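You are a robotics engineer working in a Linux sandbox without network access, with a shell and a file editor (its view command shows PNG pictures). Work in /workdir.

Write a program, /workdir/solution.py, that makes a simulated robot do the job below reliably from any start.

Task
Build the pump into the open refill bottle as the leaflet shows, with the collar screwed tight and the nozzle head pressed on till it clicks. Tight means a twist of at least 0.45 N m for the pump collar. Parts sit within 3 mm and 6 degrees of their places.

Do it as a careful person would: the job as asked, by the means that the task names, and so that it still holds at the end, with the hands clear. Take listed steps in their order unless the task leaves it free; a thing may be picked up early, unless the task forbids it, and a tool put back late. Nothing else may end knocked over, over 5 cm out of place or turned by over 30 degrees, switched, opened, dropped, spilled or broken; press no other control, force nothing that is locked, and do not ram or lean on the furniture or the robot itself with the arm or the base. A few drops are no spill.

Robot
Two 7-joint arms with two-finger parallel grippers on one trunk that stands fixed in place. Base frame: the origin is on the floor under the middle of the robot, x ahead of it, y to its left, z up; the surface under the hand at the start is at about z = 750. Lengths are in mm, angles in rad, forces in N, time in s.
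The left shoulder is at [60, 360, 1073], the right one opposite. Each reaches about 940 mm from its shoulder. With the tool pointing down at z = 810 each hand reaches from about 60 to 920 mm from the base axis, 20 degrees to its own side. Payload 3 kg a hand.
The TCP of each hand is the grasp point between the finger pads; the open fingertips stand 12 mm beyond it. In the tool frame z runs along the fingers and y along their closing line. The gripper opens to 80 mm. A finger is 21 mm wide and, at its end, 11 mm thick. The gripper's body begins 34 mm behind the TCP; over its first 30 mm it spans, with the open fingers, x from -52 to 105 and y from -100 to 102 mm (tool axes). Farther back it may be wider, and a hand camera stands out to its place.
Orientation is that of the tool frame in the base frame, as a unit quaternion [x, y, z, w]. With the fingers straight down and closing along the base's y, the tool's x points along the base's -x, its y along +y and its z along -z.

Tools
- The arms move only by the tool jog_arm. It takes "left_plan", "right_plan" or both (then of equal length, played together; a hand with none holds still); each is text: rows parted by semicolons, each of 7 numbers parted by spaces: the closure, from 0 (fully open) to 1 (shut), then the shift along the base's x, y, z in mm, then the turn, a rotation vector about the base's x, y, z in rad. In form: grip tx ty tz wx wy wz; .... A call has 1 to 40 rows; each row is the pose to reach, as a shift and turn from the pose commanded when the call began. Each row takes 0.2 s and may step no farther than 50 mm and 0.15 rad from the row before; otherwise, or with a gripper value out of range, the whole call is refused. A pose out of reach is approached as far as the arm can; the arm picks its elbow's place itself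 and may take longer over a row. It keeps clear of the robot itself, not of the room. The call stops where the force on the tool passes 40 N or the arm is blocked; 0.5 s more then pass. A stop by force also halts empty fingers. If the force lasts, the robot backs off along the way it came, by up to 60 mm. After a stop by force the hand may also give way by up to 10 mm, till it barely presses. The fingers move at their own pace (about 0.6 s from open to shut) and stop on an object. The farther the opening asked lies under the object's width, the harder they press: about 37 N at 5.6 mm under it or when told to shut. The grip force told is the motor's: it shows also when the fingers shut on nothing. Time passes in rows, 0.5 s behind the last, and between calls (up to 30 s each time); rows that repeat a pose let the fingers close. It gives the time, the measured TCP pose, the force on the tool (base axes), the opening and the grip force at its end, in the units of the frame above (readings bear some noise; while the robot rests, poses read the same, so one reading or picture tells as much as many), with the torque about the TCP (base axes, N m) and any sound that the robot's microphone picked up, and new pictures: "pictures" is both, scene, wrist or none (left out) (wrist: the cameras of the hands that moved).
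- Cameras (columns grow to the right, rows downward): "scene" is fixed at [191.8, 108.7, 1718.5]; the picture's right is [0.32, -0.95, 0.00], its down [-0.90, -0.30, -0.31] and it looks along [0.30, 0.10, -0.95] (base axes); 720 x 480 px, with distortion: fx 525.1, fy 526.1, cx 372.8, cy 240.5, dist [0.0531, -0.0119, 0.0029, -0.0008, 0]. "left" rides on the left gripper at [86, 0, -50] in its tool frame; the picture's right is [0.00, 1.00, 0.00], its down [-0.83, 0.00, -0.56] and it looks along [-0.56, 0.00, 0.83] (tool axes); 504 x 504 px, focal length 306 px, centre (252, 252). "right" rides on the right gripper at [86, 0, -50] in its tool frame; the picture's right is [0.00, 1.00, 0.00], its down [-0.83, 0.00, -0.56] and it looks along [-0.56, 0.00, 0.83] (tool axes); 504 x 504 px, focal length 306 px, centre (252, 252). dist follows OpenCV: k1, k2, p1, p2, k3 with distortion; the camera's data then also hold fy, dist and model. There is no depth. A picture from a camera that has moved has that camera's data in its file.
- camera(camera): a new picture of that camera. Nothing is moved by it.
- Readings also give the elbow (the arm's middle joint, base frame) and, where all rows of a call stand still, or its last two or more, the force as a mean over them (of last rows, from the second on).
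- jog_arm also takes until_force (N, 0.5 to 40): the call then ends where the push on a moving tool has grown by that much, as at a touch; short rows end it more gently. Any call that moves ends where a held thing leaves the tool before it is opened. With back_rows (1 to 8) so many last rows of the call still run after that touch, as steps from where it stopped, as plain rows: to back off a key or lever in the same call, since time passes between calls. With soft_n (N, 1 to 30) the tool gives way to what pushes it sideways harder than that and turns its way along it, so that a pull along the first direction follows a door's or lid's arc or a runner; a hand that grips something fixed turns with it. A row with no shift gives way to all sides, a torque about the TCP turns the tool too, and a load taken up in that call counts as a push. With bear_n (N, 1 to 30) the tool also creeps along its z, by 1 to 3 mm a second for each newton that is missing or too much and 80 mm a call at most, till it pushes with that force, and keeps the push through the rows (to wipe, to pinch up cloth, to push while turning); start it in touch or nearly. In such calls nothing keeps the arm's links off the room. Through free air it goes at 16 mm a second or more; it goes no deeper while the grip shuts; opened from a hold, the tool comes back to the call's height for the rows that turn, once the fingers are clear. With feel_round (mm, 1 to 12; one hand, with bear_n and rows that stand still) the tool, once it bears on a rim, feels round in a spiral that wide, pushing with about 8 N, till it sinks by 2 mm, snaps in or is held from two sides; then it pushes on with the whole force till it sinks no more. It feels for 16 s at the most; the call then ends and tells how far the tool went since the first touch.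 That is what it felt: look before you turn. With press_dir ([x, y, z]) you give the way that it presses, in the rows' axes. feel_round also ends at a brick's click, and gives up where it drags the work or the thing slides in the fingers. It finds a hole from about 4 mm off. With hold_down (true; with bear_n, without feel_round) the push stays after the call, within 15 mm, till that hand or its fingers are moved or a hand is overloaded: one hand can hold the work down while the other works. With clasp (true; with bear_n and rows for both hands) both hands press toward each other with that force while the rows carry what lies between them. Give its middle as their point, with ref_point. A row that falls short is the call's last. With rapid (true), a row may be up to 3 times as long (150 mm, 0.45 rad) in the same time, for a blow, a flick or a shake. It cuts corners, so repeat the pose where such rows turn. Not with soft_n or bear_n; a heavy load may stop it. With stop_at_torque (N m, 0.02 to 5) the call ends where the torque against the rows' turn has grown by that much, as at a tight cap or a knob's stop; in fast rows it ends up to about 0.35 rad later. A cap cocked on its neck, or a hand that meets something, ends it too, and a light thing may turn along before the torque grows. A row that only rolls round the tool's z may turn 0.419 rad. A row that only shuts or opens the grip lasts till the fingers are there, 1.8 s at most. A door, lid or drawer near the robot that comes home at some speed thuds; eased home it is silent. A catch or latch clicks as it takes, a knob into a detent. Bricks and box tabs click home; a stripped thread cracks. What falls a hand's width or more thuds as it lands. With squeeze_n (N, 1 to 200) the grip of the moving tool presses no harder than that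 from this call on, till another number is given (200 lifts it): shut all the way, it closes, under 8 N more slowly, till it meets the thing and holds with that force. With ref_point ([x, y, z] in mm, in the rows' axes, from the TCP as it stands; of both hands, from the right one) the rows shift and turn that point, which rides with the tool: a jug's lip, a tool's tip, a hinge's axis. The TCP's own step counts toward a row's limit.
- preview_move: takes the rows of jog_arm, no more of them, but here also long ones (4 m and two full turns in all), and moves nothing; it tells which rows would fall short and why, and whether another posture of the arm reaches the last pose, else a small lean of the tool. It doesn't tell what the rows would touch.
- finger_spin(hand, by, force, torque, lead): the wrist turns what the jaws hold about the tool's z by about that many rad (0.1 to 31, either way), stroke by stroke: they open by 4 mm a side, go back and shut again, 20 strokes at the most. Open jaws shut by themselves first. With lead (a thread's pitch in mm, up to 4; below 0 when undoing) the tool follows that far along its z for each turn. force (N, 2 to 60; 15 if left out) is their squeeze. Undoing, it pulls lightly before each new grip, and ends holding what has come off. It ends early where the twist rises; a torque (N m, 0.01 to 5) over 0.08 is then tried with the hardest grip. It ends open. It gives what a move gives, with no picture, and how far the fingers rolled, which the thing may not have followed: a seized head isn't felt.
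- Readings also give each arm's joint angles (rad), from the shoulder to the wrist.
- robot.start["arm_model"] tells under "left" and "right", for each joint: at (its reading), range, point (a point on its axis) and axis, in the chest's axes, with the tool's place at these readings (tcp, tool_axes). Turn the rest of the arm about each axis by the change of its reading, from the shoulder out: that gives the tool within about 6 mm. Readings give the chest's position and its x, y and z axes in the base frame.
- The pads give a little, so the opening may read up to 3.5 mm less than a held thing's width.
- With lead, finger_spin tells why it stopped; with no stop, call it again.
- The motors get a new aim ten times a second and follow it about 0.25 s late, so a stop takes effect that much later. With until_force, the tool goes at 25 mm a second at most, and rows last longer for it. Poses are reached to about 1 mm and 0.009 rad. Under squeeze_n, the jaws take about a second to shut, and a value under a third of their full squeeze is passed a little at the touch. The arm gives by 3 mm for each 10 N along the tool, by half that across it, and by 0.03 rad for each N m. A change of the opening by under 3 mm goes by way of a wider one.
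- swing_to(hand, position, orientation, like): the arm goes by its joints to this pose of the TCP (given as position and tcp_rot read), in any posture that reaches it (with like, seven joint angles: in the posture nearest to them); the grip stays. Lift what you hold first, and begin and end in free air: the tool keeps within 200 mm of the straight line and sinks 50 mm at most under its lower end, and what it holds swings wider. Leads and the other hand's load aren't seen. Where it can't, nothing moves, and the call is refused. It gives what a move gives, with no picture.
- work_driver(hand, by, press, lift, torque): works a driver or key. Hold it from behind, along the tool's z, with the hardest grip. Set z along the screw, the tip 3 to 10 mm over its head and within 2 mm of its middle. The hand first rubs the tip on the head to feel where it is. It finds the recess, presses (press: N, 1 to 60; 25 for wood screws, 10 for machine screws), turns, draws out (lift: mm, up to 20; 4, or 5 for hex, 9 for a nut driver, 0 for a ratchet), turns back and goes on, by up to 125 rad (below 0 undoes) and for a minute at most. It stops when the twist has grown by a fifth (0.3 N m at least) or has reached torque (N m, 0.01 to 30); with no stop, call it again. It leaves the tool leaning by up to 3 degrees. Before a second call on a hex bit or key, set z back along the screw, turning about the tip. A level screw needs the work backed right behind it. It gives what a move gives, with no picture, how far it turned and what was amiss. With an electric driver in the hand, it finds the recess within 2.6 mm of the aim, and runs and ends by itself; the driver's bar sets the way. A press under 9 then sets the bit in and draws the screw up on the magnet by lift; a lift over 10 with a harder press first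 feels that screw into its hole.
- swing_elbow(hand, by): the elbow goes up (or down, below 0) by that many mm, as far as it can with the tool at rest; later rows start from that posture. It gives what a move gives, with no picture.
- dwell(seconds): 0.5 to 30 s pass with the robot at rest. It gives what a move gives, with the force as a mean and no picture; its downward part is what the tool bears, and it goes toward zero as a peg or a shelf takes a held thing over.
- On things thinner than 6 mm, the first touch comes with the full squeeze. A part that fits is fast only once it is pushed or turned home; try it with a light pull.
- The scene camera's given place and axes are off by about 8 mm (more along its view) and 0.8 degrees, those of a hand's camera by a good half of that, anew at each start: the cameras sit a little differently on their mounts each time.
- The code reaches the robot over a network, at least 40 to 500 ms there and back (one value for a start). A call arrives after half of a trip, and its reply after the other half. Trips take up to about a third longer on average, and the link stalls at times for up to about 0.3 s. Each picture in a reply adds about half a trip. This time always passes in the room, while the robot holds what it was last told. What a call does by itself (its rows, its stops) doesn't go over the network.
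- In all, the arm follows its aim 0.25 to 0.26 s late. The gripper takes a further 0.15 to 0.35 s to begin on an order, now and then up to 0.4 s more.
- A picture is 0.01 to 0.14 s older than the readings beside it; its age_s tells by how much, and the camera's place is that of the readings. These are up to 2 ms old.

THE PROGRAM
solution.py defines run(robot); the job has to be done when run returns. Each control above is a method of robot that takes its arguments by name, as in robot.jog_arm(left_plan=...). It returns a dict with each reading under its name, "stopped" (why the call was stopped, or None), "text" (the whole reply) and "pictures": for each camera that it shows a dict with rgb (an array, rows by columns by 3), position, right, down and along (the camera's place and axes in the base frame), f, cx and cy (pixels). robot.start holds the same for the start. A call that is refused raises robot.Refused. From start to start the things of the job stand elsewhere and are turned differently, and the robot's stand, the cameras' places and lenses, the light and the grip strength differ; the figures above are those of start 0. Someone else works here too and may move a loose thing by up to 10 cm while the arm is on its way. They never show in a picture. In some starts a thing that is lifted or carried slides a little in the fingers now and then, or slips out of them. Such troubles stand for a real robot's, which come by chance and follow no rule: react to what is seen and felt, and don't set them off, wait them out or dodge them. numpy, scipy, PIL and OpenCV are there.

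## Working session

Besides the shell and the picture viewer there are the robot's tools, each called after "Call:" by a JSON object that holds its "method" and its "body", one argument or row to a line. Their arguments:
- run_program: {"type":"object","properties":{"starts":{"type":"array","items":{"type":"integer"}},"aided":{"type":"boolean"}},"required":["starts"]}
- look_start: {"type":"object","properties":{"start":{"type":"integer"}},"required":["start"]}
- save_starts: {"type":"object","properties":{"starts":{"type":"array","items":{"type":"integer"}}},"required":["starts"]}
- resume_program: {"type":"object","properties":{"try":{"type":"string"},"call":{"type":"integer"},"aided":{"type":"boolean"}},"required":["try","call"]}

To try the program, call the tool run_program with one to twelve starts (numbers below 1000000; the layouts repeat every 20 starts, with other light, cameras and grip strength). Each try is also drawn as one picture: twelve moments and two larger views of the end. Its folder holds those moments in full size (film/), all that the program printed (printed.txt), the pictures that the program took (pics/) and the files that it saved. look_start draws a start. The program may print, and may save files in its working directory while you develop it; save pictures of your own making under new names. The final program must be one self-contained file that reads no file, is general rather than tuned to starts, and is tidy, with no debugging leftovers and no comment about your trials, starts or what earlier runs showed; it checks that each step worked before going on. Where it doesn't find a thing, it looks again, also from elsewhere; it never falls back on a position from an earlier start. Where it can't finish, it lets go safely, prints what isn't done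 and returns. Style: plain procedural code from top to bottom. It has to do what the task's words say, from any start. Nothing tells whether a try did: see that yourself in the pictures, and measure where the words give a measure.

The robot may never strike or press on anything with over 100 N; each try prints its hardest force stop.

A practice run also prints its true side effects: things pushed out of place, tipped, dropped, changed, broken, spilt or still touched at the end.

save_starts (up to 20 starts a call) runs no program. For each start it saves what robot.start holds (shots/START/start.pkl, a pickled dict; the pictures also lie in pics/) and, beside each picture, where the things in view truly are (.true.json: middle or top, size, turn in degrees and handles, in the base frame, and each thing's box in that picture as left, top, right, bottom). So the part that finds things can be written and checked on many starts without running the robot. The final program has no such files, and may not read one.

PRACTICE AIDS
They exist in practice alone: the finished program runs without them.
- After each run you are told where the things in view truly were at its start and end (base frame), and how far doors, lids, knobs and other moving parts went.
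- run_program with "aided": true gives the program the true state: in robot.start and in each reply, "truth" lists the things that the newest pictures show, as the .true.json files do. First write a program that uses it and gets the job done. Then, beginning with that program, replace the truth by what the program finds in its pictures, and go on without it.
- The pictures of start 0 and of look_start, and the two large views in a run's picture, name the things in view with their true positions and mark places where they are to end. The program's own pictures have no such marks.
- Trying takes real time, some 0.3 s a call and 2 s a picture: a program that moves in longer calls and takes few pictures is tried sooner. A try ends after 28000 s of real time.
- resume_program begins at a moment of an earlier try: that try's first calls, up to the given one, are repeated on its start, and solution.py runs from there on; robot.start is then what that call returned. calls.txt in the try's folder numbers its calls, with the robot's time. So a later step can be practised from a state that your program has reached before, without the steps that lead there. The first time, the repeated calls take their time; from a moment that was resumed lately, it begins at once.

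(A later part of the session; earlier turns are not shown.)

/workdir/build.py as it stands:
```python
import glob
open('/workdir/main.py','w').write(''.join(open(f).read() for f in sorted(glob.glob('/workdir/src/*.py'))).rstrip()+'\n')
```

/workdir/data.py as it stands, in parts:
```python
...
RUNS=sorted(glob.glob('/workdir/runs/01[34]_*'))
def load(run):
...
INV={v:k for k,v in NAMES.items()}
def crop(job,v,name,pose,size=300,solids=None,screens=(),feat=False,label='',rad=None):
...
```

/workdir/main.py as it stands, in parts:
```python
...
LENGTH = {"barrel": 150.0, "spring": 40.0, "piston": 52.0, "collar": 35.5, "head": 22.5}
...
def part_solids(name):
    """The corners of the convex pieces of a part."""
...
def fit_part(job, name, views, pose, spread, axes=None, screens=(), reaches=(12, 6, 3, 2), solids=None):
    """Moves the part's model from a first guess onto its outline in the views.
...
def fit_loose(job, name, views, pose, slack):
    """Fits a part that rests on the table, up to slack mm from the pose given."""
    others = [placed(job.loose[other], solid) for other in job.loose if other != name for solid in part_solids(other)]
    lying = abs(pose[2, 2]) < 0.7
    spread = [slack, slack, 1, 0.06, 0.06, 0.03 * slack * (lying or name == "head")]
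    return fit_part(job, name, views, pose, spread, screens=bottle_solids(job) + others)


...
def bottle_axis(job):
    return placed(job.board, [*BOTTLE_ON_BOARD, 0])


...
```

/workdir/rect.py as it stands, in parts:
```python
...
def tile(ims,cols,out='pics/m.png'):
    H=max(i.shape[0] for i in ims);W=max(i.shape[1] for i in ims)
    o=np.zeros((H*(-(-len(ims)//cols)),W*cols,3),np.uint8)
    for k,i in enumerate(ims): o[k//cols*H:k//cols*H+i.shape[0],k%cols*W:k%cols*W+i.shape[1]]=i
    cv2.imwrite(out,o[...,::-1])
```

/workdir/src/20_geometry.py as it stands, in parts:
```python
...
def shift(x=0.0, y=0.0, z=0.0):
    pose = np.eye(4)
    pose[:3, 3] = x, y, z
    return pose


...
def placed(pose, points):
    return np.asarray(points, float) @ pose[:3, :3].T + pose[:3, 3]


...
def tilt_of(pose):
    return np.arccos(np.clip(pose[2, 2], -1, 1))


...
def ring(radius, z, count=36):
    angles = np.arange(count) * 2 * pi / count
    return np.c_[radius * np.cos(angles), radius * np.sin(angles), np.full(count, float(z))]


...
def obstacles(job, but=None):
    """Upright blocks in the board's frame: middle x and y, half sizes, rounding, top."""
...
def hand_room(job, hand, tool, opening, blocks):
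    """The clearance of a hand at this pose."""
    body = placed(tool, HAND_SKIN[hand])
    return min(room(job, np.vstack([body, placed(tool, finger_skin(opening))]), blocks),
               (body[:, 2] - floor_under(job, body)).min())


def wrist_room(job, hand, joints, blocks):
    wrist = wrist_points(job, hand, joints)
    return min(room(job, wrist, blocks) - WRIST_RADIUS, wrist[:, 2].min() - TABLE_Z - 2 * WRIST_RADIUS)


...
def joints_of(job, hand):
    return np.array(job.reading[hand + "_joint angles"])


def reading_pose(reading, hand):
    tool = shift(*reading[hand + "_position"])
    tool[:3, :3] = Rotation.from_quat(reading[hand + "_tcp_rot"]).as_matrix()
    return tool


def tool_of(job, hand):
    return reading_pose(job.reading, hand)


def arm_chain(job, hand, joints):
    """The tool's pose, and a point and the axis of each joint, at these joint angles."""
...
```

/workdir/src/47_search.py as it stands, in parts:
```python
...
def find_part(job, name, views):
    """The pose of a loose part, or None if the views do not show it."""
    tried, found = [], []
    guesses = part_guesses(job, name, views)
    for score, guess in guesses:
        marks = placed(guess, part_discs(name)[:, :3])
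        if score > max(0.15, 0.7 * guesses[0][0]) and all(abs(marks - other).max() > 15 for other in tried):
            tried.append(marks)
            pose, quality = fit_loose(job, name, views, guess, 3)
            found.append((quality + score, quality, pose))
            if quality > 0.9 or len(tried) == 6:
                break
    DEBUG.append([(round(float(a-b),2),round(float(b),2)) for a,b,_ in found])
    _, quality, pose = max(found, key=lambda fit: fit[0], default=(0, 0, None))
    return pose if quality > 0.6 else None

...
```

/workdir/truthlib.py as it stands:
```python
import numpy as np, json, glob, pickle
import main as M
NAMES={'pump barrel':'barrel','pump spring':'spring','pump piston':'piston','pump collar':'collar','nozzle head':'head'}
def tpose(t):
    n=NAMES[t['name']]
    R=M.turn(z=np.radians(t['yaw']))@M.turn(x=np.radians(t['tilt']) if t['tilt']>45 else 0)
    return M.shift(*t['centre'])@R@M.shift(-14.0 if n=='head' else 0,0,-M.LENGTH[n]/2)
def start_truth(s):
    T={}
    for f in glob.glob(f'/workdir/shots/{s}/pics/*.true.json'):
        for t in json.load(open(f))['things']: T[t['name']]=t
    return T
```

```bash
cd /workdir; sed -i 's/quality > 0.9 or/quality > 0.8 or/' src/47_search.py; python build.py; cat > t.py <<'E'
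from data import *
ims=[]
for run in [RUNS[i] for i in (0,2,6,9)]:
    job,V=load(run)
    for t,n in (('barrel held','barrel'),('barrel watch','barrel'),('barrel done','barrel'),('spring held','barrel'),('spring watch','barrel'),('piston held','barrel'),('collar held','piston')):
        v=[v for v in V if v.tag==t][0]; g=tpose(v.T[INV[n]])
        if t.startswith(('barrel h','barrel w')): ims.append(crop(job,v,n,g,280)); continue
        sol=M.part_solids(n)[2:] if n=='barrel' else M.part_solids(n)[1:]
        ims.append(crop(job,v,n,g,280,solids=sol,rad=70 if 'watch' not in t else 45))
tile(ims,7)
E
python t.py
```

```text
(no output)
```

View /workdir/pics/m.png

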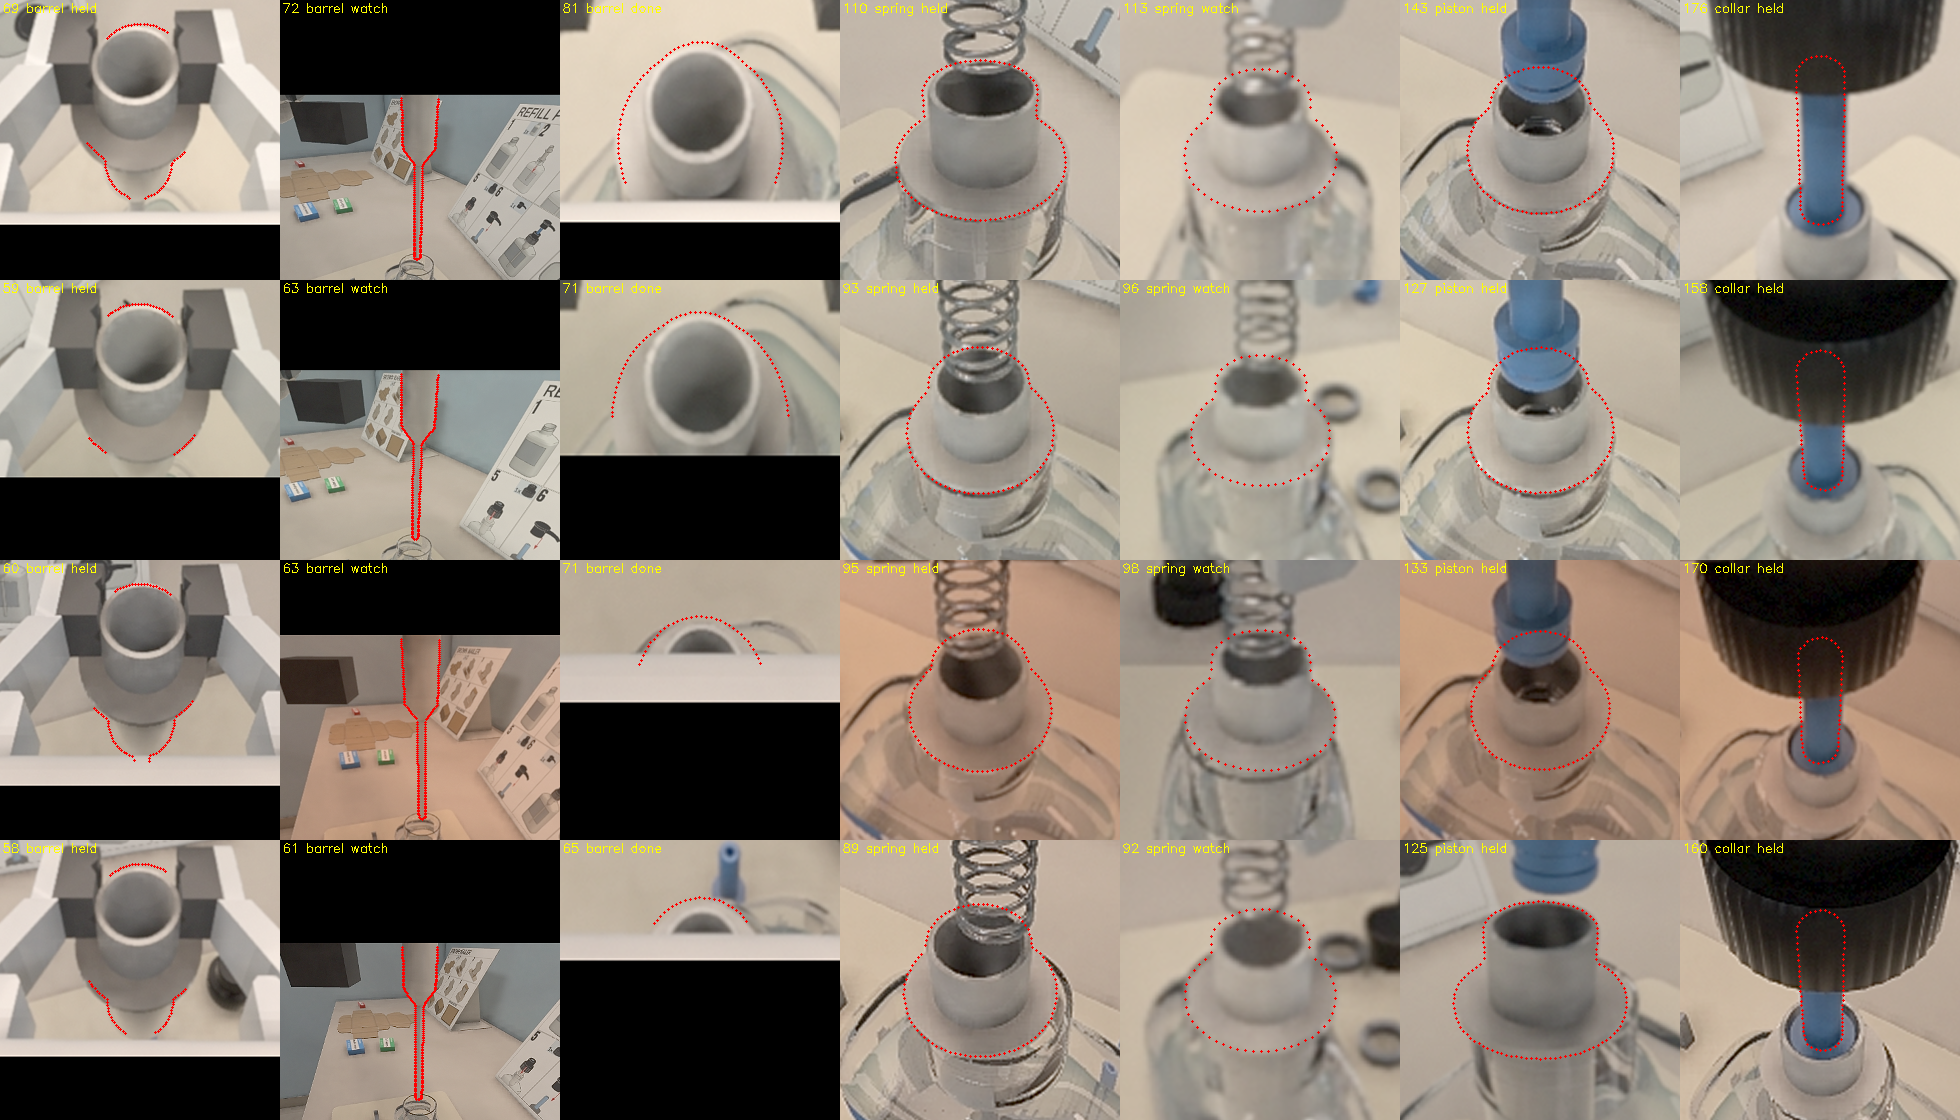

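```bash
cd /workdir; cat > t.py <<'E'
from data import *
import sys
inv=np.linalg.inv
R={}
for run in RUNS[int(sys.argv[1])::2]:
    job,V=load(run); L=pickle.load(open(run+'/log.pkl','rb'))
    for n in M.ORDER:
        own=[v for v in V if v.tag==n+' held']; w=[v for v in V if v.tag==n+' watch']
        if not own: continue
        h=own[0].hand; vs=[v for v in V if v.tag in(n+' side',n+' hover')]
        pose,q0=M.fit_loose(job,n,vs,tpose(vs[-1].T[INV[n]]),4); pose,q0=M.fit_loose(job,n,vs,pose,2)
        r=[r for nm,k,r,tag in L if 'squeeze_n' in k and tag.startswith(n)][0]; held=inv(M.reading_pose(r,h))@pose
        tool=own[0].tool; T=(w or own)[0].T; t=T[INV[n]]; tc=np.array(t['centre']); out=f'{run[-2:]} {n:6s} {q0:.2f} t{t["tilt"]}'
        for views in (own,own+w):
            p,q=M.fit_part(job,n,views,tool@held,[3,.5,3,.02,.08,.05],axes=tool,reaches=(14,7,3,2))
            e=M.placed(p,[14*(n=='head'),0,M.LENGTH[n]/2])-tc
            ax=M.bottle_axis(job); scr=[M.placed(p,s) for s in M.part_solids(n)]
            if n in('spring','piston'):
                g,q2=M.fit_part(job,'collar',views,M.shift(*ax[:2],914),[2,2,.3,0,0,0],solids=[M.ring(9.1,0)],screens=scr,reaches=(8,4,2)); e2=g[:2,3]-T['pump barrel']['centre'][:2]
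            elif n!='barrel':
                g,q2=M.fit_part(job,'piston',views,M.shift(*ax[:2],900),[2,2,.3,.01,.01,0],solids=[np.vstack([M.ring(4.9,20),M.ring(4.9,50.4),M.ring(4,52)])],screens=scr,reaches=(8,4,2)); e2=M.placed(g,[0,0,26])[:2]-T['pump piston']['centre'][:2]
            else: q2=0;e2=np.zeros(2)
            out+=f' | q{q:.2f} {e.round(1)} t{np.degrees(M.tilt_of(p)):.1f} q{q2:.2f} rel{(e[:2]-e2).round(1)}'
        print(out)
E
export OMP_NUM_THREADS=1 OPENCV_FOR_THREADS_NUM=1; timeout 500 python t.py 0 > a.txt & timeout 500 python t.py 1 > b.txt; wait; cat a.txt b.txt | sort -k2,2 -s
```

```text
21 barrel 0.88 t1 | q0.97 [ 0.5  0.4 -3.3] t0.7 q0.00 rel[0.5 0.4] | q0.90 [-0.1  1.  -1. ] t0.8 q0.00 rel[-0.1  1. ]
23 barrel 0.90 t0 | q0.96 [ 2.2 -1.3 -3. ] t1.9 q0.00 rel[ 2.2 -1.3] | q0.89 [-0.1  0.1 -1.1] t0.6 q0.00 rel[-0.1  0.1]
25 barrel 0.90 t0 | q0.98 [-1.  -0.8 -3.4] t0.3 q0.00 rel[-1.  -0.8] | q0.84 [-0.7 -1.  -4.3] t0.1 q0.00 rel[-0.7 -1. ]
28 barrel 0.93 t0 | q0.79 [10.3 -3.2  0.7] t9.8 q0.00 rel[10.3 -3.2] | q0.83 [ 0.3  0.1 -2. ] t0.7 q0.00 rel[0.3 0.1]
32 barrel 0.92 t0 | q0.90 [ 4.2 -1.5 -1.7] t4.9 q0.00 rel[ 4.2 -1.5] | q0.85 [-0.4 -0.3 -3.8] t0.4 q0.00 rel[-0.4 -0.3]
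34 barrel 0.95 t1 | q0.99 [-0.2 -0.3 -3.4] t0.5 q0.00 rel[-0.2 -0.3] | q0.78 [ 0.3 -0.3 -4.6] t0.6 q0.00 rel[ 0.3 -0.3]
38 barrel 0.94 t0 | q0.92 [ 4.5  1.  -2.3] t4.3 q0.00 rel[4.5 1. ] | q0.86 [ 0.3  0.5 -3.5] t0.3 q0.00 rel[0.3 0.5]
20 barrel 0.93 t4 | q0.99 [-0.4  0.7 -4.4] t3.2 q0.00 rel[-0.4  0.7] | q0.87 [ 0.4  1.8 -4.4] t3.5 q0.00 rel[0.4 1.8]
24 barrel 0.90 t1 | q0.84 [-2.1  0.7 -4.1] t2.0 q0.00 rel[-2.1  0.7] | q0.84 [-0.1 -0.5 -0.4] t0.8 q0.00 rel[-0.1 -0.5]
27 barrel 0.88 t1 | q0.94 [-0.3  2.6 -2.1] t1.6 q0.00 rel[-0.3  2.6] | q0.88 [ 0.   1.  -4.3] t0.5 q0.00 rel[0. 1.]
29 barrel 0.90 t0 | q0.93 [-1.1 -1.5 -1.2] t0.3 q0.00 rel[-1.1 -1.5] | q0.84 [ 0.5 -1.9 -0.3] t0.7 q0.00 rel[ 0.5 -1.9]
33 barrel 0.91 t1 | q0.84 [ 9.7 -2.3 -0.5] t10.1 q0.00 rel[ 9.7 -2.3] | q0.85 [-0.3  0.1 -4.2] t0.5 q0.00 rel[-0.3  0.1]
36 barrel 0.91 t0 | q0.96 [ 0.7 -0.1 -3.8] t0.2 q0.00 rel[ 0.7 -0.1] | q0.84 [ 0.4  0.6 -3.5] t0.3 q0.00 rel[0.4 0.6]
21 collar 0.95 t1 | q0.99 [ 0.2 -0.9 -0.3] t1.9 q0.81 rel[ 0.2 -0. ] | q0.97 [ 0.  -0.7 -0.1] t2.3 q0.79 rel[ 0.9 -0.5]
23 collar 0.98 t0 | q0.95 [ 0.7 -0.1 -0.4] t0.5 q0.60 rel[0.6 0.4] | q0.90 [ 0.7 -0.1 -0.4] t1.0 q0.70 rel[1.1 0.1]
25 collar 1.00 t0 | q0.97 [ 1.2  0.3 -0.6] t2.4 q0.62 rel[1.2 0.1] | q0.89 [ 1.1  0.2 -0.5] t3.1 q0.70 rel[1.4 0.1]
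28 collar 1.00 t0 | q0.96 [ 0.5  0.2 -0.8] t1.7 q0.66 rel[-1.8 -0.3] | q0.95 [-0.7 -0.5  0.1] t4.0 q0.73 rel[-1.3 -0.1]
32 collar 0.99 t0 | q0.97 [ 1.   0.5 -0.3] t2.4 q0.75 rel[2.7 2.7] | q0.95 [ 0.9  0.3 -0.2] t2.5 q0.79 rel[0.2 0.2]
34 collar 0.94 t0 | q0.99 [-0.1  0.5  0.3] t1.5 q0.75 rel[ 0.8 -0.4] | q0.95 [0.  0.5 0.2] t1.0 q0.78 rel[-0.2  0.8]
38 collar 0.99 t1 | q0.96 [ 0.1 -0.5 -0.4] t0.9 q0.64 rel[ 2.  -0.7] | q0.95 [-0.6 -0.1  0.1] t3.2 q0.75 rel[-0.5  0.5]
20 collar 0.99 t0 | q0.92 [0.5 0.6 0.3] t1.3 q0.68 rel[0.2 0.2] | q0.93 [0.4 0.5 0.5] t2.4 q0.73 rel[0.3 0.2]
27 collar 0.99 t0 | q0.99 [ 1.2 -1.   0.2] t2.0 q0.61 rel[0.1 0.2] | q0.93 [ 1.1 -1.   0.3] t2.5 q0.65 rel[0.4 0.1]
29 collar 0.90 t8 | q0.92 [1.1 0.6 0.2] t10.1 q0.00 rel[-1.8  0.8] | q0.75 [0.7 0.5 0.4] t10.8 q0.60 rel[-1.2  2.2]
33 collar 0.99 t0 | q0.99 [ 0.7  0.  -0. ] t1.8 q0.55 rel[2.5 1.1] | q0.97 [ 0.5 -0.   0.1] t2.4 q0.70 rel[1.3 0.3]
36 collar 0.90 t2 | q0.81 [-0.1  1.1 -0.2] t6.7 q0.69 rel[-0.7  1.3] | q0.88 [-0.2  0.9  0. ] t6.1 q0.74 rel[-0.6  1.3]
21 head   0.98 t0 | q0.99 [0.5 0.4 0.9] t1.0 q0.00 rel[2.4 0.1] | q0.98 [0.5 0.4 0.9] t1.0 q0.87 rel[0.2 1.1]
23 head   0.82 t1 | q0.90 [-0.2 -0.2  0.7] t1.5 q0.95 rel[-0.  -2.2] | q0.90 [-0.2 -0.2  0.7] t1.5 q0.95 rel[-0.  -2.2]
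25 head   0.99 t0 | q0.99 [ 0.4 -0.1  1.5] t1.0 q0.97 rel[-0.4  1.5] | q0.98 [ 0.4 -0.   1.4] t0.9 q0.93 rel[-0.5  1.3]
28 head   0.89 t0 | q1.00 [-0.   0.1 -0.6] t1.4 q0.85 rel[0.3 2.9] | q0.98 [-0.  -0.4 -0.3] t1.2 q0.85 rel[0.2 0.1]
32 head   0.97 t0 | q1.00 [0.2 0.6 0.5] t1.2 q0.00 rel[-0.3  2. ] | q0.95 [0.2 0.4 0.7] t1.3 q0.71 rel[0.7 1.5]
34 head   0.98 t0 | q0.97 [-0.1  1.   0.4] t0.6 q0.95 rel[0.1 3.5] | q0.95 [-0.1  0.6  0.8] t0.8 q0.82 rel[0.1 0.9]
38 head   0.92 t0 | q0.84 [0.1 1.3 1.3] t1.8 q0.98 rel[-1.4 -1.8] | q0.83 [0.1 1.1 1.3] t1.3 q0.89 rel[-0.2  0. ]
20 head   0.98 t1 | q0.91 [-0.4 -0.   0.8] t0.7 q0.95 rel[0.8 1.9] | q0.91 [-0.3  0.   0.7] t0.8 q0.90 rel[-0.3  0.1]
29 head   0.96 t0 | q0.81 [ 0.6 -1.3  1.1] t1.9 q0.86 rel[-0.9 -3.6] | q0.81 [ 0.6 -1.3  1.1] t1.9 q0.86 rel[-0.9 -3.6]
33 head   0.94 t0 | q0.87 [-0.1  0.   1.5] t1.4 q0.89 rel[ 0.3 -0.6] | q0.87 [-0.1  0.   1.5] t1.4 q0.90 rel[ 0.4 -0.5]
36 head   0.89 t0 | q0.97 [-0.2 -1.6  1.6] t1.2 q0.96 rel[-0.3  2.1] | q0.92 [-0.2 -1.5  1.4] t1.1 q0.81 rel[-0.2 -1.4]
21 piston 1.00 t0 | q0.98 [ 1.  -0.3  0.6] t0.2 q0.97 rel[ 0.4 -0.2] | q0.97 [ 1.2 -0.2  0.5] t0.5 q0.98 rel[ 0.6 -0.2]
23 piston 1.00 t0 | q0.99 [-0.2 -0.2  0.2] t0.1 q0.95 rel[-0.5 -0.2] | q0.99 [ 0.5  0.3 -0.4] t1.0 q0.97 rel[0.2 0.3]
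25 piston 0.99 t0 | q0.94 [ 0.6 -0.4  1.3] t0.7 q0.94 rel[ 0.3 -0.8] | q0.93 [ 0.5 -0.3  1.3] t0.5 q0.88 rel[ 0.4 -0.6]
28 piston 1.00 t0 | q0.91 [ 0.3 -0.2 -1. ] t0.3 q0.96 rel[1.2 0.4] | q0.94 [ 0.4 -0.2 -1. ] t0.4 q0.97 rel[1.1 0.3]
32 piston 1.00 t0 | q0.98 [-0.3  0.1  0.7] t0.1 q0.99 rel[-0.5 -0. ] | q0.99 [0.4 0.5 0.1] t1.0 q0.99 rel[0.1 0.2]
34 piston 1.00 t0 | q0.97 [-0.  -0.2  0.4] t0.9 q0.82 rel[-0.1 -0.8] | q0.98 [-0.3 -0.4  0.7] t1.1 q0.87 rel[-0.3 -0.9]
38 piston 1.00 t0 | q0.97 [-0.5 -1.   0.5] t0.9 q1.00 rel[-0.2 -0.3] | q0.98 [-0.1 -1.2  0.3] t0.7 q0.98 rel[ 0.1 -0.4]
20 piston 1.00 t0 | q0.97 [-0.3  0.5 -0.3] t1.1 q0.96 rel[0.3 0.4] | q0.97 [-0.4  0.7 -0.1] t0.6 q0.97 rel[0.1 0.7]
24 piston 0.99 t0 | q0.89 [ 0.9 -0.6  0.2] t0.0 q1.00 rel[ 1.3 -0.6] | q0.91 [ 0.6 -0.3  0.4] t0.5 q0.99 rel[ 0.8 -0.2]
27 piston 1.00 t0 | q0.97 [-0.1 -0.7  0.8] t0.4 q0.91 rel[-0.1 -0.7] | q0.98 [ 0.2 -0.9  0.6] t1.0 q0.92 rel[ 0.3 -0.9]
29 piston 1.00 t0 | q0.95 [0.1 0.8 1.2] t0.3 q0.99 rel[-0.2 -0. ] | q0.88 [-0.4  0.6  1.5] t0.7 q0.90 rel[-0.6 -0.3]
33 piston 1.00 t0 | q0.91 [ 0.4 -1.1  0.4] t0.4 q0.99 rel[-0.1 -0.1] | q0.94 [ 0.1 -0.8  0.6] t1.0 q0.94 rel[-0.3  0.3]
36 piston 1.00 t0 | q0.98 [-0.8 -0.   1.2] t0.9 q0.93 rel[-0.8  0.1] | q0.99 [-0.5 -0.2  1. ] t0.5 q0.94 rel[-0.4 -0.2]
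21 spring 0.94 t0 | q0.85 [1.3 0.1 0.3] t0.9 q0.99 rel[0.6 0.5] | q0.80 [ 0.7 -0.5  0.8] t1.3 q0.96 rel[-0.1 -0.4]
23 spring 0.74 t0 | q0.89 [ 0.8 -0.3 -0.3] t3.7 q0.99 rel[ 0.2 -0.2] | q0.86 [-0.2 -0.9  0.4] t4.7 q0.99 rel[-0.7 -0.8]
25 spring 0.99 t0 | q0.76 [-0.1  0.5  0.9] t0.2 q0.94 rel[-0.3 -0.1] | q0.76 [-0.9  0.1  1.5] t1.0 q0.89 rel[-1.1 -0.6]
28 spring 0.87 t1 | q0.91 [-0.6 -1.1 -0.3] t4.0 q1.00 rel[-0.3 -0.7] | q0.77 [-1.7 -1.7  0.7] t5.1 q0.99 rel[-1.4 -1.4]
32 spring 0.78 t0 | q0.75 [-0.9  1.3  0.5] t1.6 q0.96 rel[-1.3  1.9] | q0.73 [-0.6  1.   0.3] t2.4 q0.96 rel[-0.8  1.5]
34 spring 0.86 t0 | q0.65 [ 1.1  1.4 -0.5] t2.0 q1.00 rel[1.  0.8] | q0.61 [-0.4 -0.1  0.2] t0.9 q0.99 rel[-0.6 -0.7]
38 spring 0.80 t0 | q0.73 [-1.7  1.6  1. ] t0.9 q0.97 rel[-1.5  2.3] | q0.74 [-0.   0.   0.9] t1.9 q0.95 rel[0.1 0.6]
20 spring 0.85 t0 | q0.82 [-0.9  0.6  0.2] t0.6 q0.96 rel[-1.2  0.5] | q0.87 [-0.2  0.2 -0.3] t0.8 q0.92 rel[-0.6  0.3]
24 spring 0.92 t0 | q0.84 [-1.  -0.2  0.5] t2.0 q1.00 rel[-0.8  0. ] | q0.79 [-0.7 -0.3  0.2] t0.3 q0.99 rel[-0.5 -0.1]
27 spring 0.87 t1 | q0.90 [-0.3 -0.2 -0.6] t1.4 q0.99 rel[-0.8  0.4] | q0.79 [-0.3 -0.2 -0.6] t1.1 q0.98 rel[-0.8  0.4]
29 spring 0.92 t1 | q0.92 [0.4 0.6 0.5] t0.9 q0.97 rel[0.5 0.1] | q0.87 [1.  0.3 0.1] t1.7 q0.88 rel[ 1.  -0.2]
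33 spring 1.00 t0 | q0.76 [-0.6 -0.4  1.4] t1.2 q0.97 rel[-0.2 -0.2] | q0.82 [0.3 0.1 0.8] t0.6 q0.99 rel[0.6 0.2]
36 spring 0.96 t0 | q0.81 [-2.  -1.2  0.8] t0.6 q0.95 rel[-1.1 -0.9] | q0.77 [ 0.1 -0.1 -0.7] t2.8 q0.81 rel[0.9 0.1]
```

```bash
cd /workdir; cat > t2.py <<'E'
from data import *
ims=[];b=[]
for run in [RUNS[i] for i in (2,6,8,10,12)]:
    job,V=load(run)
    for t in ('spring hover','spring held','spring watch'):
        v=[v for v in V if v.tag==t][0]; g=tpose(v.T[INV['spring']])
        if t!='spring hover' or run==RUNS[2] or 1: ims.append(crop(job,v,'spring',g,260)); ims.append(crop(job,v,'spring',g,260,feat=True))
tile(ims,6)
E
python t2.py
```

```text
(no output)
```

View /workdir/pics/m.png

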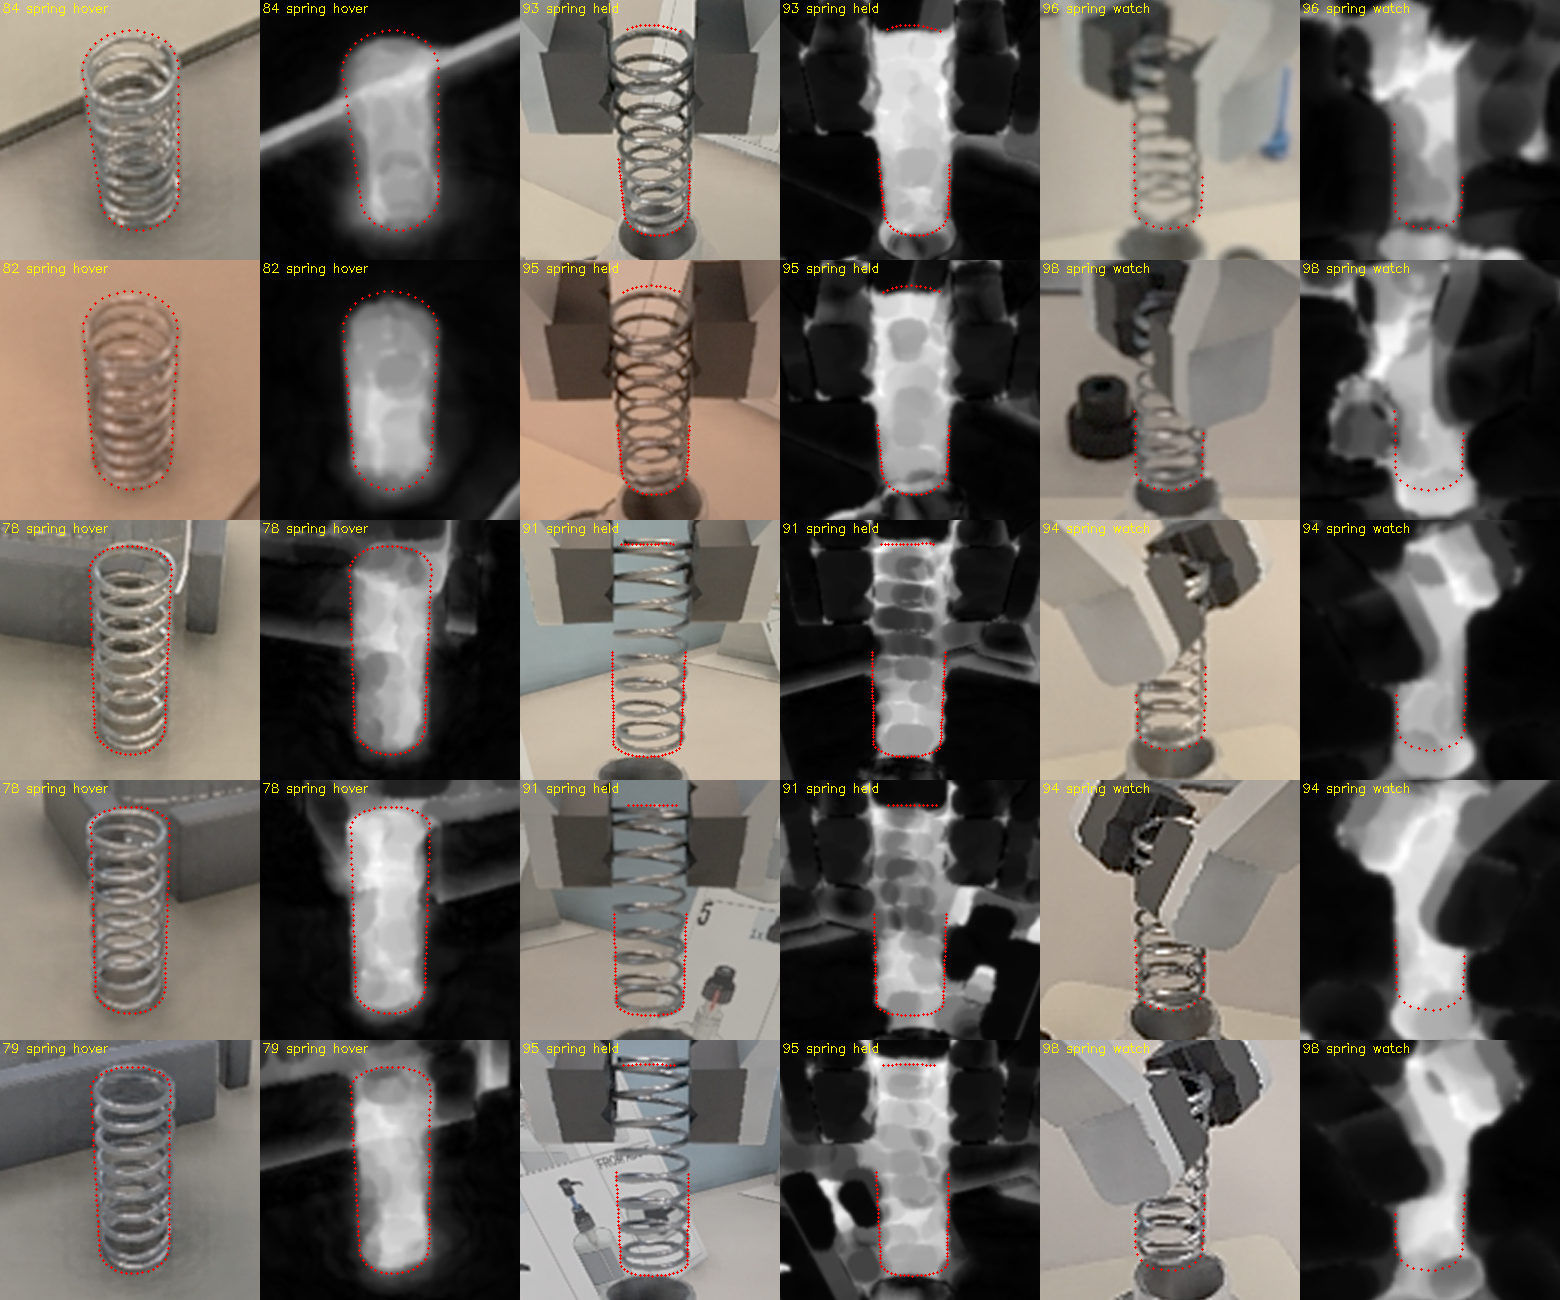

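```bash
cd /workdir; cat > t2.py <<'E'
from data import *
run='runs/014_start24'; L=pickle.load(open(run+'/log.pkl','rb')); job,V=load(run)
for n,k,r,tag in L[-3:]: print(n,tag,{a:b for a,b in k.items() if 'plan' not in a},r['text'][:700] if n=='jog_arm' else '')
r=L[-1][2]; job.reading=r; job.built=['barrel','spring','piston']; tool=M.tool_of(job,'right'); j=M.joints_of(job,'right')
B=M.obstacles(job); print('hand',M.hand_room(job,'right',tool,52,B),'wrist',M.wrist_room(job,'right',j,B))
print(tool, M.bottle_axis(job)); print('bottle in tool',M.placed(np.linalg.inv(tool),[[*M.bottle_axis(job)[:2],z] for z in (870,896,914,952)]))
T,P,A=M.arm_chain(job,'right',j); print(M.placed(np.linalg.inv(tool),P),A@tool[:3,:3]); print(j)
for k,(n,kw,r,tag) in enumerate(L):
    if k>len(L)-12 and 'right_position' in r: print(k,r['right_position'],r['right_joint angles'],r['right_contact_force'],r['right_moment'])
E
python t2.py; ls runs/014_start24 runs/014_start24/film
```

```text
jog_arm collar side {} time_s: 265.5
left_position: [399.2, 400.0, 1127.8]
left_tcp_rot: [0.38, 0.925, 0.0, 0.0]
left_contact_force: [1.0, 0.7, -0.3]
left_mean force: [0.13, -0.01, -0.05]
left_moment: [0.02, -0.02, -0.04]
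left_grip_width: 24.2
left_grasp_force: 0.1
left_joint angles: [-0.283, -0.698, 0.138, 2.559, 0.093, 1.276, -0.984]
left_elbow: [-72.6, 312.3, 1367.6]
right_position: [742.3, 67.1, 848.3]
right_tcp_rot: [0.949, -0.316, -0.002, -0.001]
right_contact_force: [-0.5, -0.4, -0.3]
right_mean force: [0.4, -0.46, 0.25]
right_moment: [0.04, 0.03, -0.01]
right_grip_width: 80.2
right_grasp_force: 0.0
right_joint angles: [0.574, 1.258, -0.045, 0.618, 0.047, 1.267, -1.951]
right_elbow: [334.6, -180.6, 1092.3]

camera collar hover {'camera': 'right'} 
jog_arm collar hover {'until_force': 8} time_s: 268.8
left_position: [399.2, 399.8, 1127.9]
left_tcp_rot: [0.38, 0.925, 0.0, 0.0]
left_contact_force: [0.2, -0.8, -0.2]
left_moment: [0.02, 0.01, 0.02]
left_grip_width: 24.2
left_grasp_force: 0.1
left_joint angles: [-0.283, -0.698, 0.138, 2.559, 0.093, 1.276, -0.984]
left_elbow: [-72.6, 312.3, 1367.6]
right_position: [740.0, 65.5, 811.1]
right_tcp_rot: [0.949, -0.316, -0.006, 0.002]
right_contact_force: [1.2, -0.7, 0.4]
right_moment: [0.07, 0.06, 0.07]
right_grip_width: 53.2
right_grasp_force: 0.0
right_joint angles: [0.572, 1.346, -0.045, 0.55, 0.052, 1.26, -1.953]
right_elbow: [333.2, -187.3, 1062.7]
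right joints allow a turn about the tool's z of: [4.014, -1.745]
chest position: [
hand 18.499050734684317 wrist 25.24433795949888
[[  0.8    -0.599  -0.013 740.   ]
 [ -0.599  -0.8    -0.     65.5  ]
 [ -0.01    0.008  -1.    811.1  ]
 [  0.      0.      0.      1.   ]] [642.287  79.283   0.   ]
bottle in tool [[ -87.06    47.989  -57.66 ]
 [ -87.323   48.186  -83.658]
 [ -87.505   48.322 -101.656]
 [ -87.89    48.611 -139.653]]
[[-291.578  749.865 -253.183]
 [-291.578  749.865 -253.183]
 [-185.115  461.604 -326.917]
 [-174.389  445.078 -246.835]
 [ -32.613   80.976 -206.686]
 [ -32.613   80.976 -206.686]
 [   0.138   -0.369  -99.427]] [[-0.01   0.008 -1.   ]
 [-0.937 -0.348  0.007]
 [ 0.337 -0.912 -0.233]
 [-0.933 -0.358  0.05 ]
 [ 0.355 -0.882  0.309]
 [-0.928 -0.373  0.001]
 [-0.     0.003  1.   ]]
[ 0.572  1.346 -0.045  0.55   0.052  1.26  -1.953]
138 [399.8, -400.0, 1129.2] [0.25, -0.726, -0.3, 2.552, -0.202, 1.295, -0.707] [-0.6, 0.6, 0.2] [0.01, 0.0, 0.0]
140 [399.8, -400.0, 1129.2] [0.25, -0.726, -0.3, 2.552, -0.202, 1.297, -0.705] [0.2, 0.9, 0.7] [-0.01, 0.0, -0.01]
142 [710.6, 26.3, 911.1] [0.583, 0.836, -0.068, 1.22, 0.051, 1.082, -1.986] [0.1, -0.3, 0.5] [0.0, -0.01, -0.01]
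145 [742.3, 67.1, 848.3] [0.574, 1.258, -0.045, 0.618, 0.047, 1.267, -1.951] [-0.5, -0.4, -0.3] [0.04, 0.03, -0.01]
147 [740.0, 65.5, 811.1] [0.572, 1.346, -0.045, 0.55, 0.052, 1.26, -1.953] [1.2, -0.7, 0.4] [0.07, 0.06, 0.07]
runs/014_start24:
cal.pkl
calls.txt
film
film.png
log.pkl
pics
printed.txt
solution.py

runs/014_start24/film:
00_0s.png
01_18s.png
02_36s.png
03_58s.png
04_78s.png
05_99s.png
06_119s.png
07_147s.png
08_173s.png
09_210s.png
10_234s.png
11_269s.png
```

```bash
cd /workdir; tail -3 runs/014_start24/printed.txt | head -1; grep -v '^$' runs/014_start24/printed.txt | tail -5; python -c "
import cv2,numpy as np
a=cv2.imread('runs/014_start24/film/11_269s.png'); print(a.shape); cv2.imwrite('pics/m.png',cv2.resize(a,None,fx=1400/a.shape[1],fy=1400/a.shape[1],interpolation=cv2.INTER_CUBIC))"
```

```text
  in 900.6 [0.0, 0.1, 0.2]
  done [643.0, 79.0, 926.0] 0 -75.0 [900.0, 952.0] bottle [643.0, 79.0, 826.0] -90.0
  # 147 collar hover stopped in row 5 (right hand): the force on the tool changed by as much as was asked; the commanded pose now lies on the row's line, as far along as t
TROUBLE descent
 real 312.9427762031555 cpu 26.087256662
(400, 640, 3)
```

View /workdir/pics/m.png

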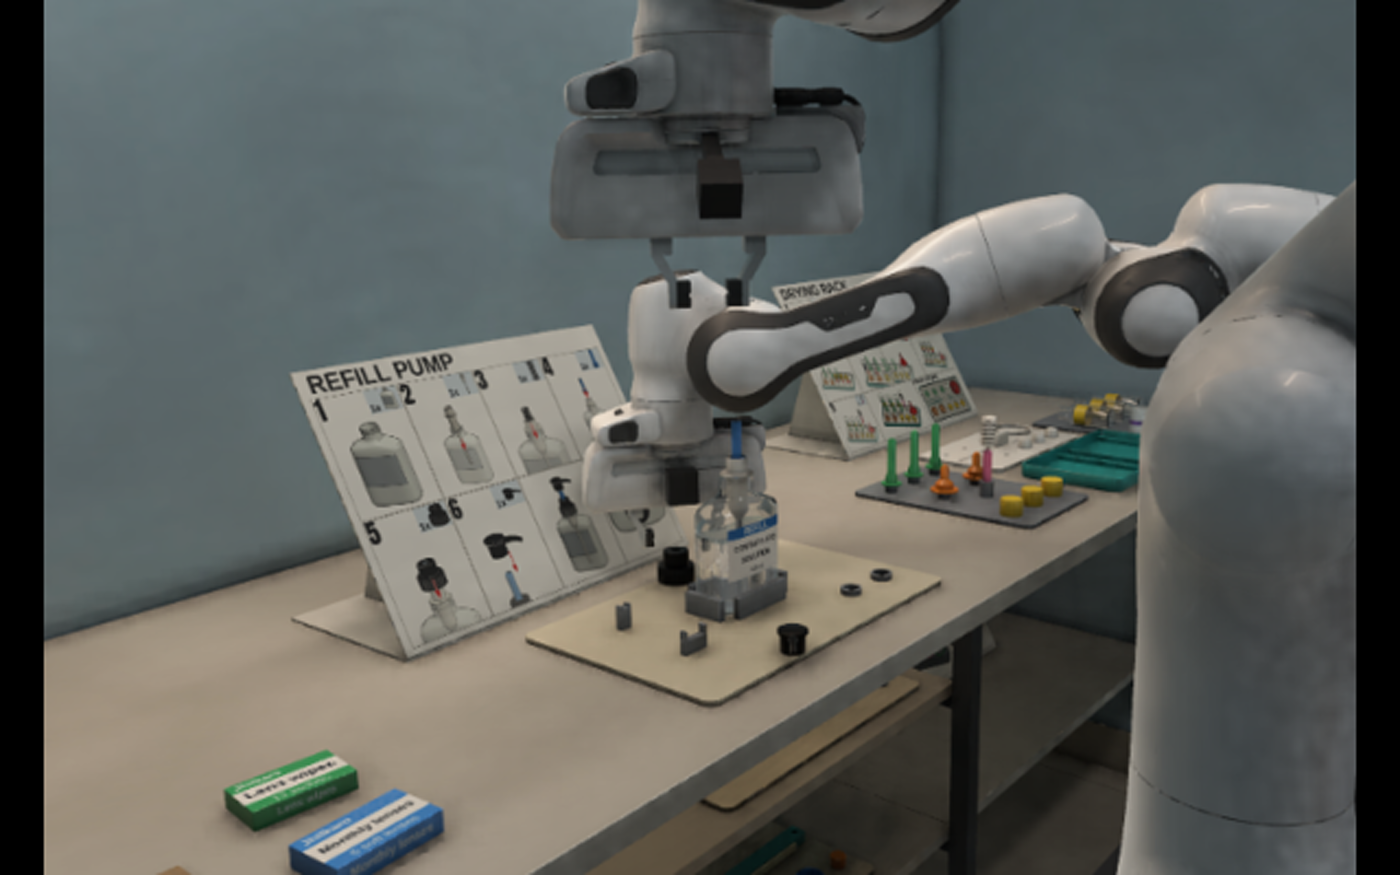

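```bash
cd /workdir; python -c "
import cv2,numpy as np,pickle
from rect import tile
import glob
fs=sorted(glob.glob('runs/014_start24/film/*.png'))
tile([cv2.imread(f)[...,::-1] for f in [fs[i] for i in (0,3,4,6,8,9)]],3)
L=pickle.load(open('runs/014_start24/log.pkl','rb')); m=L[0][2]['arm_model']
for h in m: print(h,m[h])
for f in [fs[i] for i in (0,3,4,6,8,9)]:
    t=int(f.split('_')[-1][:-5]); r=min((r for n,k,r,tag in L if 'left_position' in r),key=lambda r:abs(r['time_s']-t)); print(t,r['time_s'],r['left_position'],r['left_tcp_rot'],r['right_position'],r['right_tcp_rot'])
"
```

```text
left {'at': [-0.03211, -0.20508, 0.00017, 2.26317, 0.0, 1.08367, -0.03176], 'range': [[-2.86234, 2.86234], [-1.72788, 1.72788], [-2.86234, 2.86234], [0.10472, 3.03687], [-2.86234, 2.86234], [-0.57596, 3.12414], [-3.64774, 2.07694]], 'point': [[60.0, 360.0, 0.0], [60.0, 360.0, 0.0], [-4.3, 357.9, 309.4], [76.4, 360.5, 326.2], [454.1, 372.6, 219.3], [454.1, 372.6, 219.3], [542.1, 375.5, 112.3]], 'axis': [[0.0, 0.0, -1.0], [-0.0322, 0.9995, 0.0], [0.2036, 0.0066, -0.979], [-0.032, 0.9995, 0.0], [-0.8832, -0.0283, 0.4681], [-0.032, 0.9995, 0.0], [0.0, 0.0, 1.0]], 'slides': [False, False, False, False, False, False, False], 'tcp': [542.1, 375.5, 12.3], 'tool_axes': [[-1.0, -0.0003, 0.0], [-0.0003, 1.0, 0.0], [0.0, 0.0, -1.0]]}
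right {'at': [0.41033, -0.08762, 0.08727, 2.18917, 0.0089, 1.03987, 0.49236], 'range': [[-2.86234, 2.86234], [-1.72788, 1.72788], [-2.86234, 2.86234], [0.10472, 3.03687], [-2.86234, 2.86234], [-0.57596, 3.12414], [-3.64774, 2.07694]], 'point': [[60.0, -360.0, 0.0], [60.0, -360.0, 0.0], [34.6, -371.0, 314.8], [106.8, -331.8, 322.0], [435.0, -154.7, 198.7], [435.0, -154.7, 198.7], [512.5, -113.0, 91.7]], 'axis': [[0.0, 0.0, 1.0], [-0.3989, 0.917, 0.0], [-0.0803, -0.0349, 0.9962], [-0.4771, 0.8788, -0.0076], [0.7597, 0.408, -0.5064], [-0.4732, 0.881, 0.0], [0.0, 0.0, -1.0]], 'slides': [False, False, False, False, False, False, False], 'tcp': [512.5, -113.0, -8.3], 'tool_axes': [[-1.0, -0.0005, 0.0], [-0.0005, 1.0, 0.0], [0.0, 0.0, -1.0]]}
0 0.0 [542.0, 375.7, 1085.6] [0.0, 1.0, 0.0, 0.0] [512.7, -112.9, 1064.8] [-0.001, 1.0, 0.0, 0.0]
58 57.5 [400.2, 399.7, 1130.7] [0.38, 0.925, 0.0, 0.001] [579.5, 99.9, 1019.6] [-0.058, 0.997, -0.001, -0.043]
78 77.7 [564.8, 204.0, 781.7] [0.0, 0.991, -0.002, 0.131] [399.9, -399.5, 1129.4] [-0.382, 0.924, 0.002, 0.001]
119 118.6 [642.8, 78.7, 956.7] [0.628, -0.48, 0.484, 0.375] [534.3, 49.4, 1079.9] [0.731, 0.094, 0.67, -0.09]
173 172.7 [642.4, 79.7, 960.0] [0.259, 0.966, 0.0, 0.002] [533.5, 49.9, 954.9] [0.732, 0.096, 0.669, -0.088]
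210 209.3 [586.2, 115.1, 798.4] [0.044, 0.964, -0.011, 0.26] [400.3, -399.5, 1131.2] [-0.383, 0.924, -0.001, 0.002]
```

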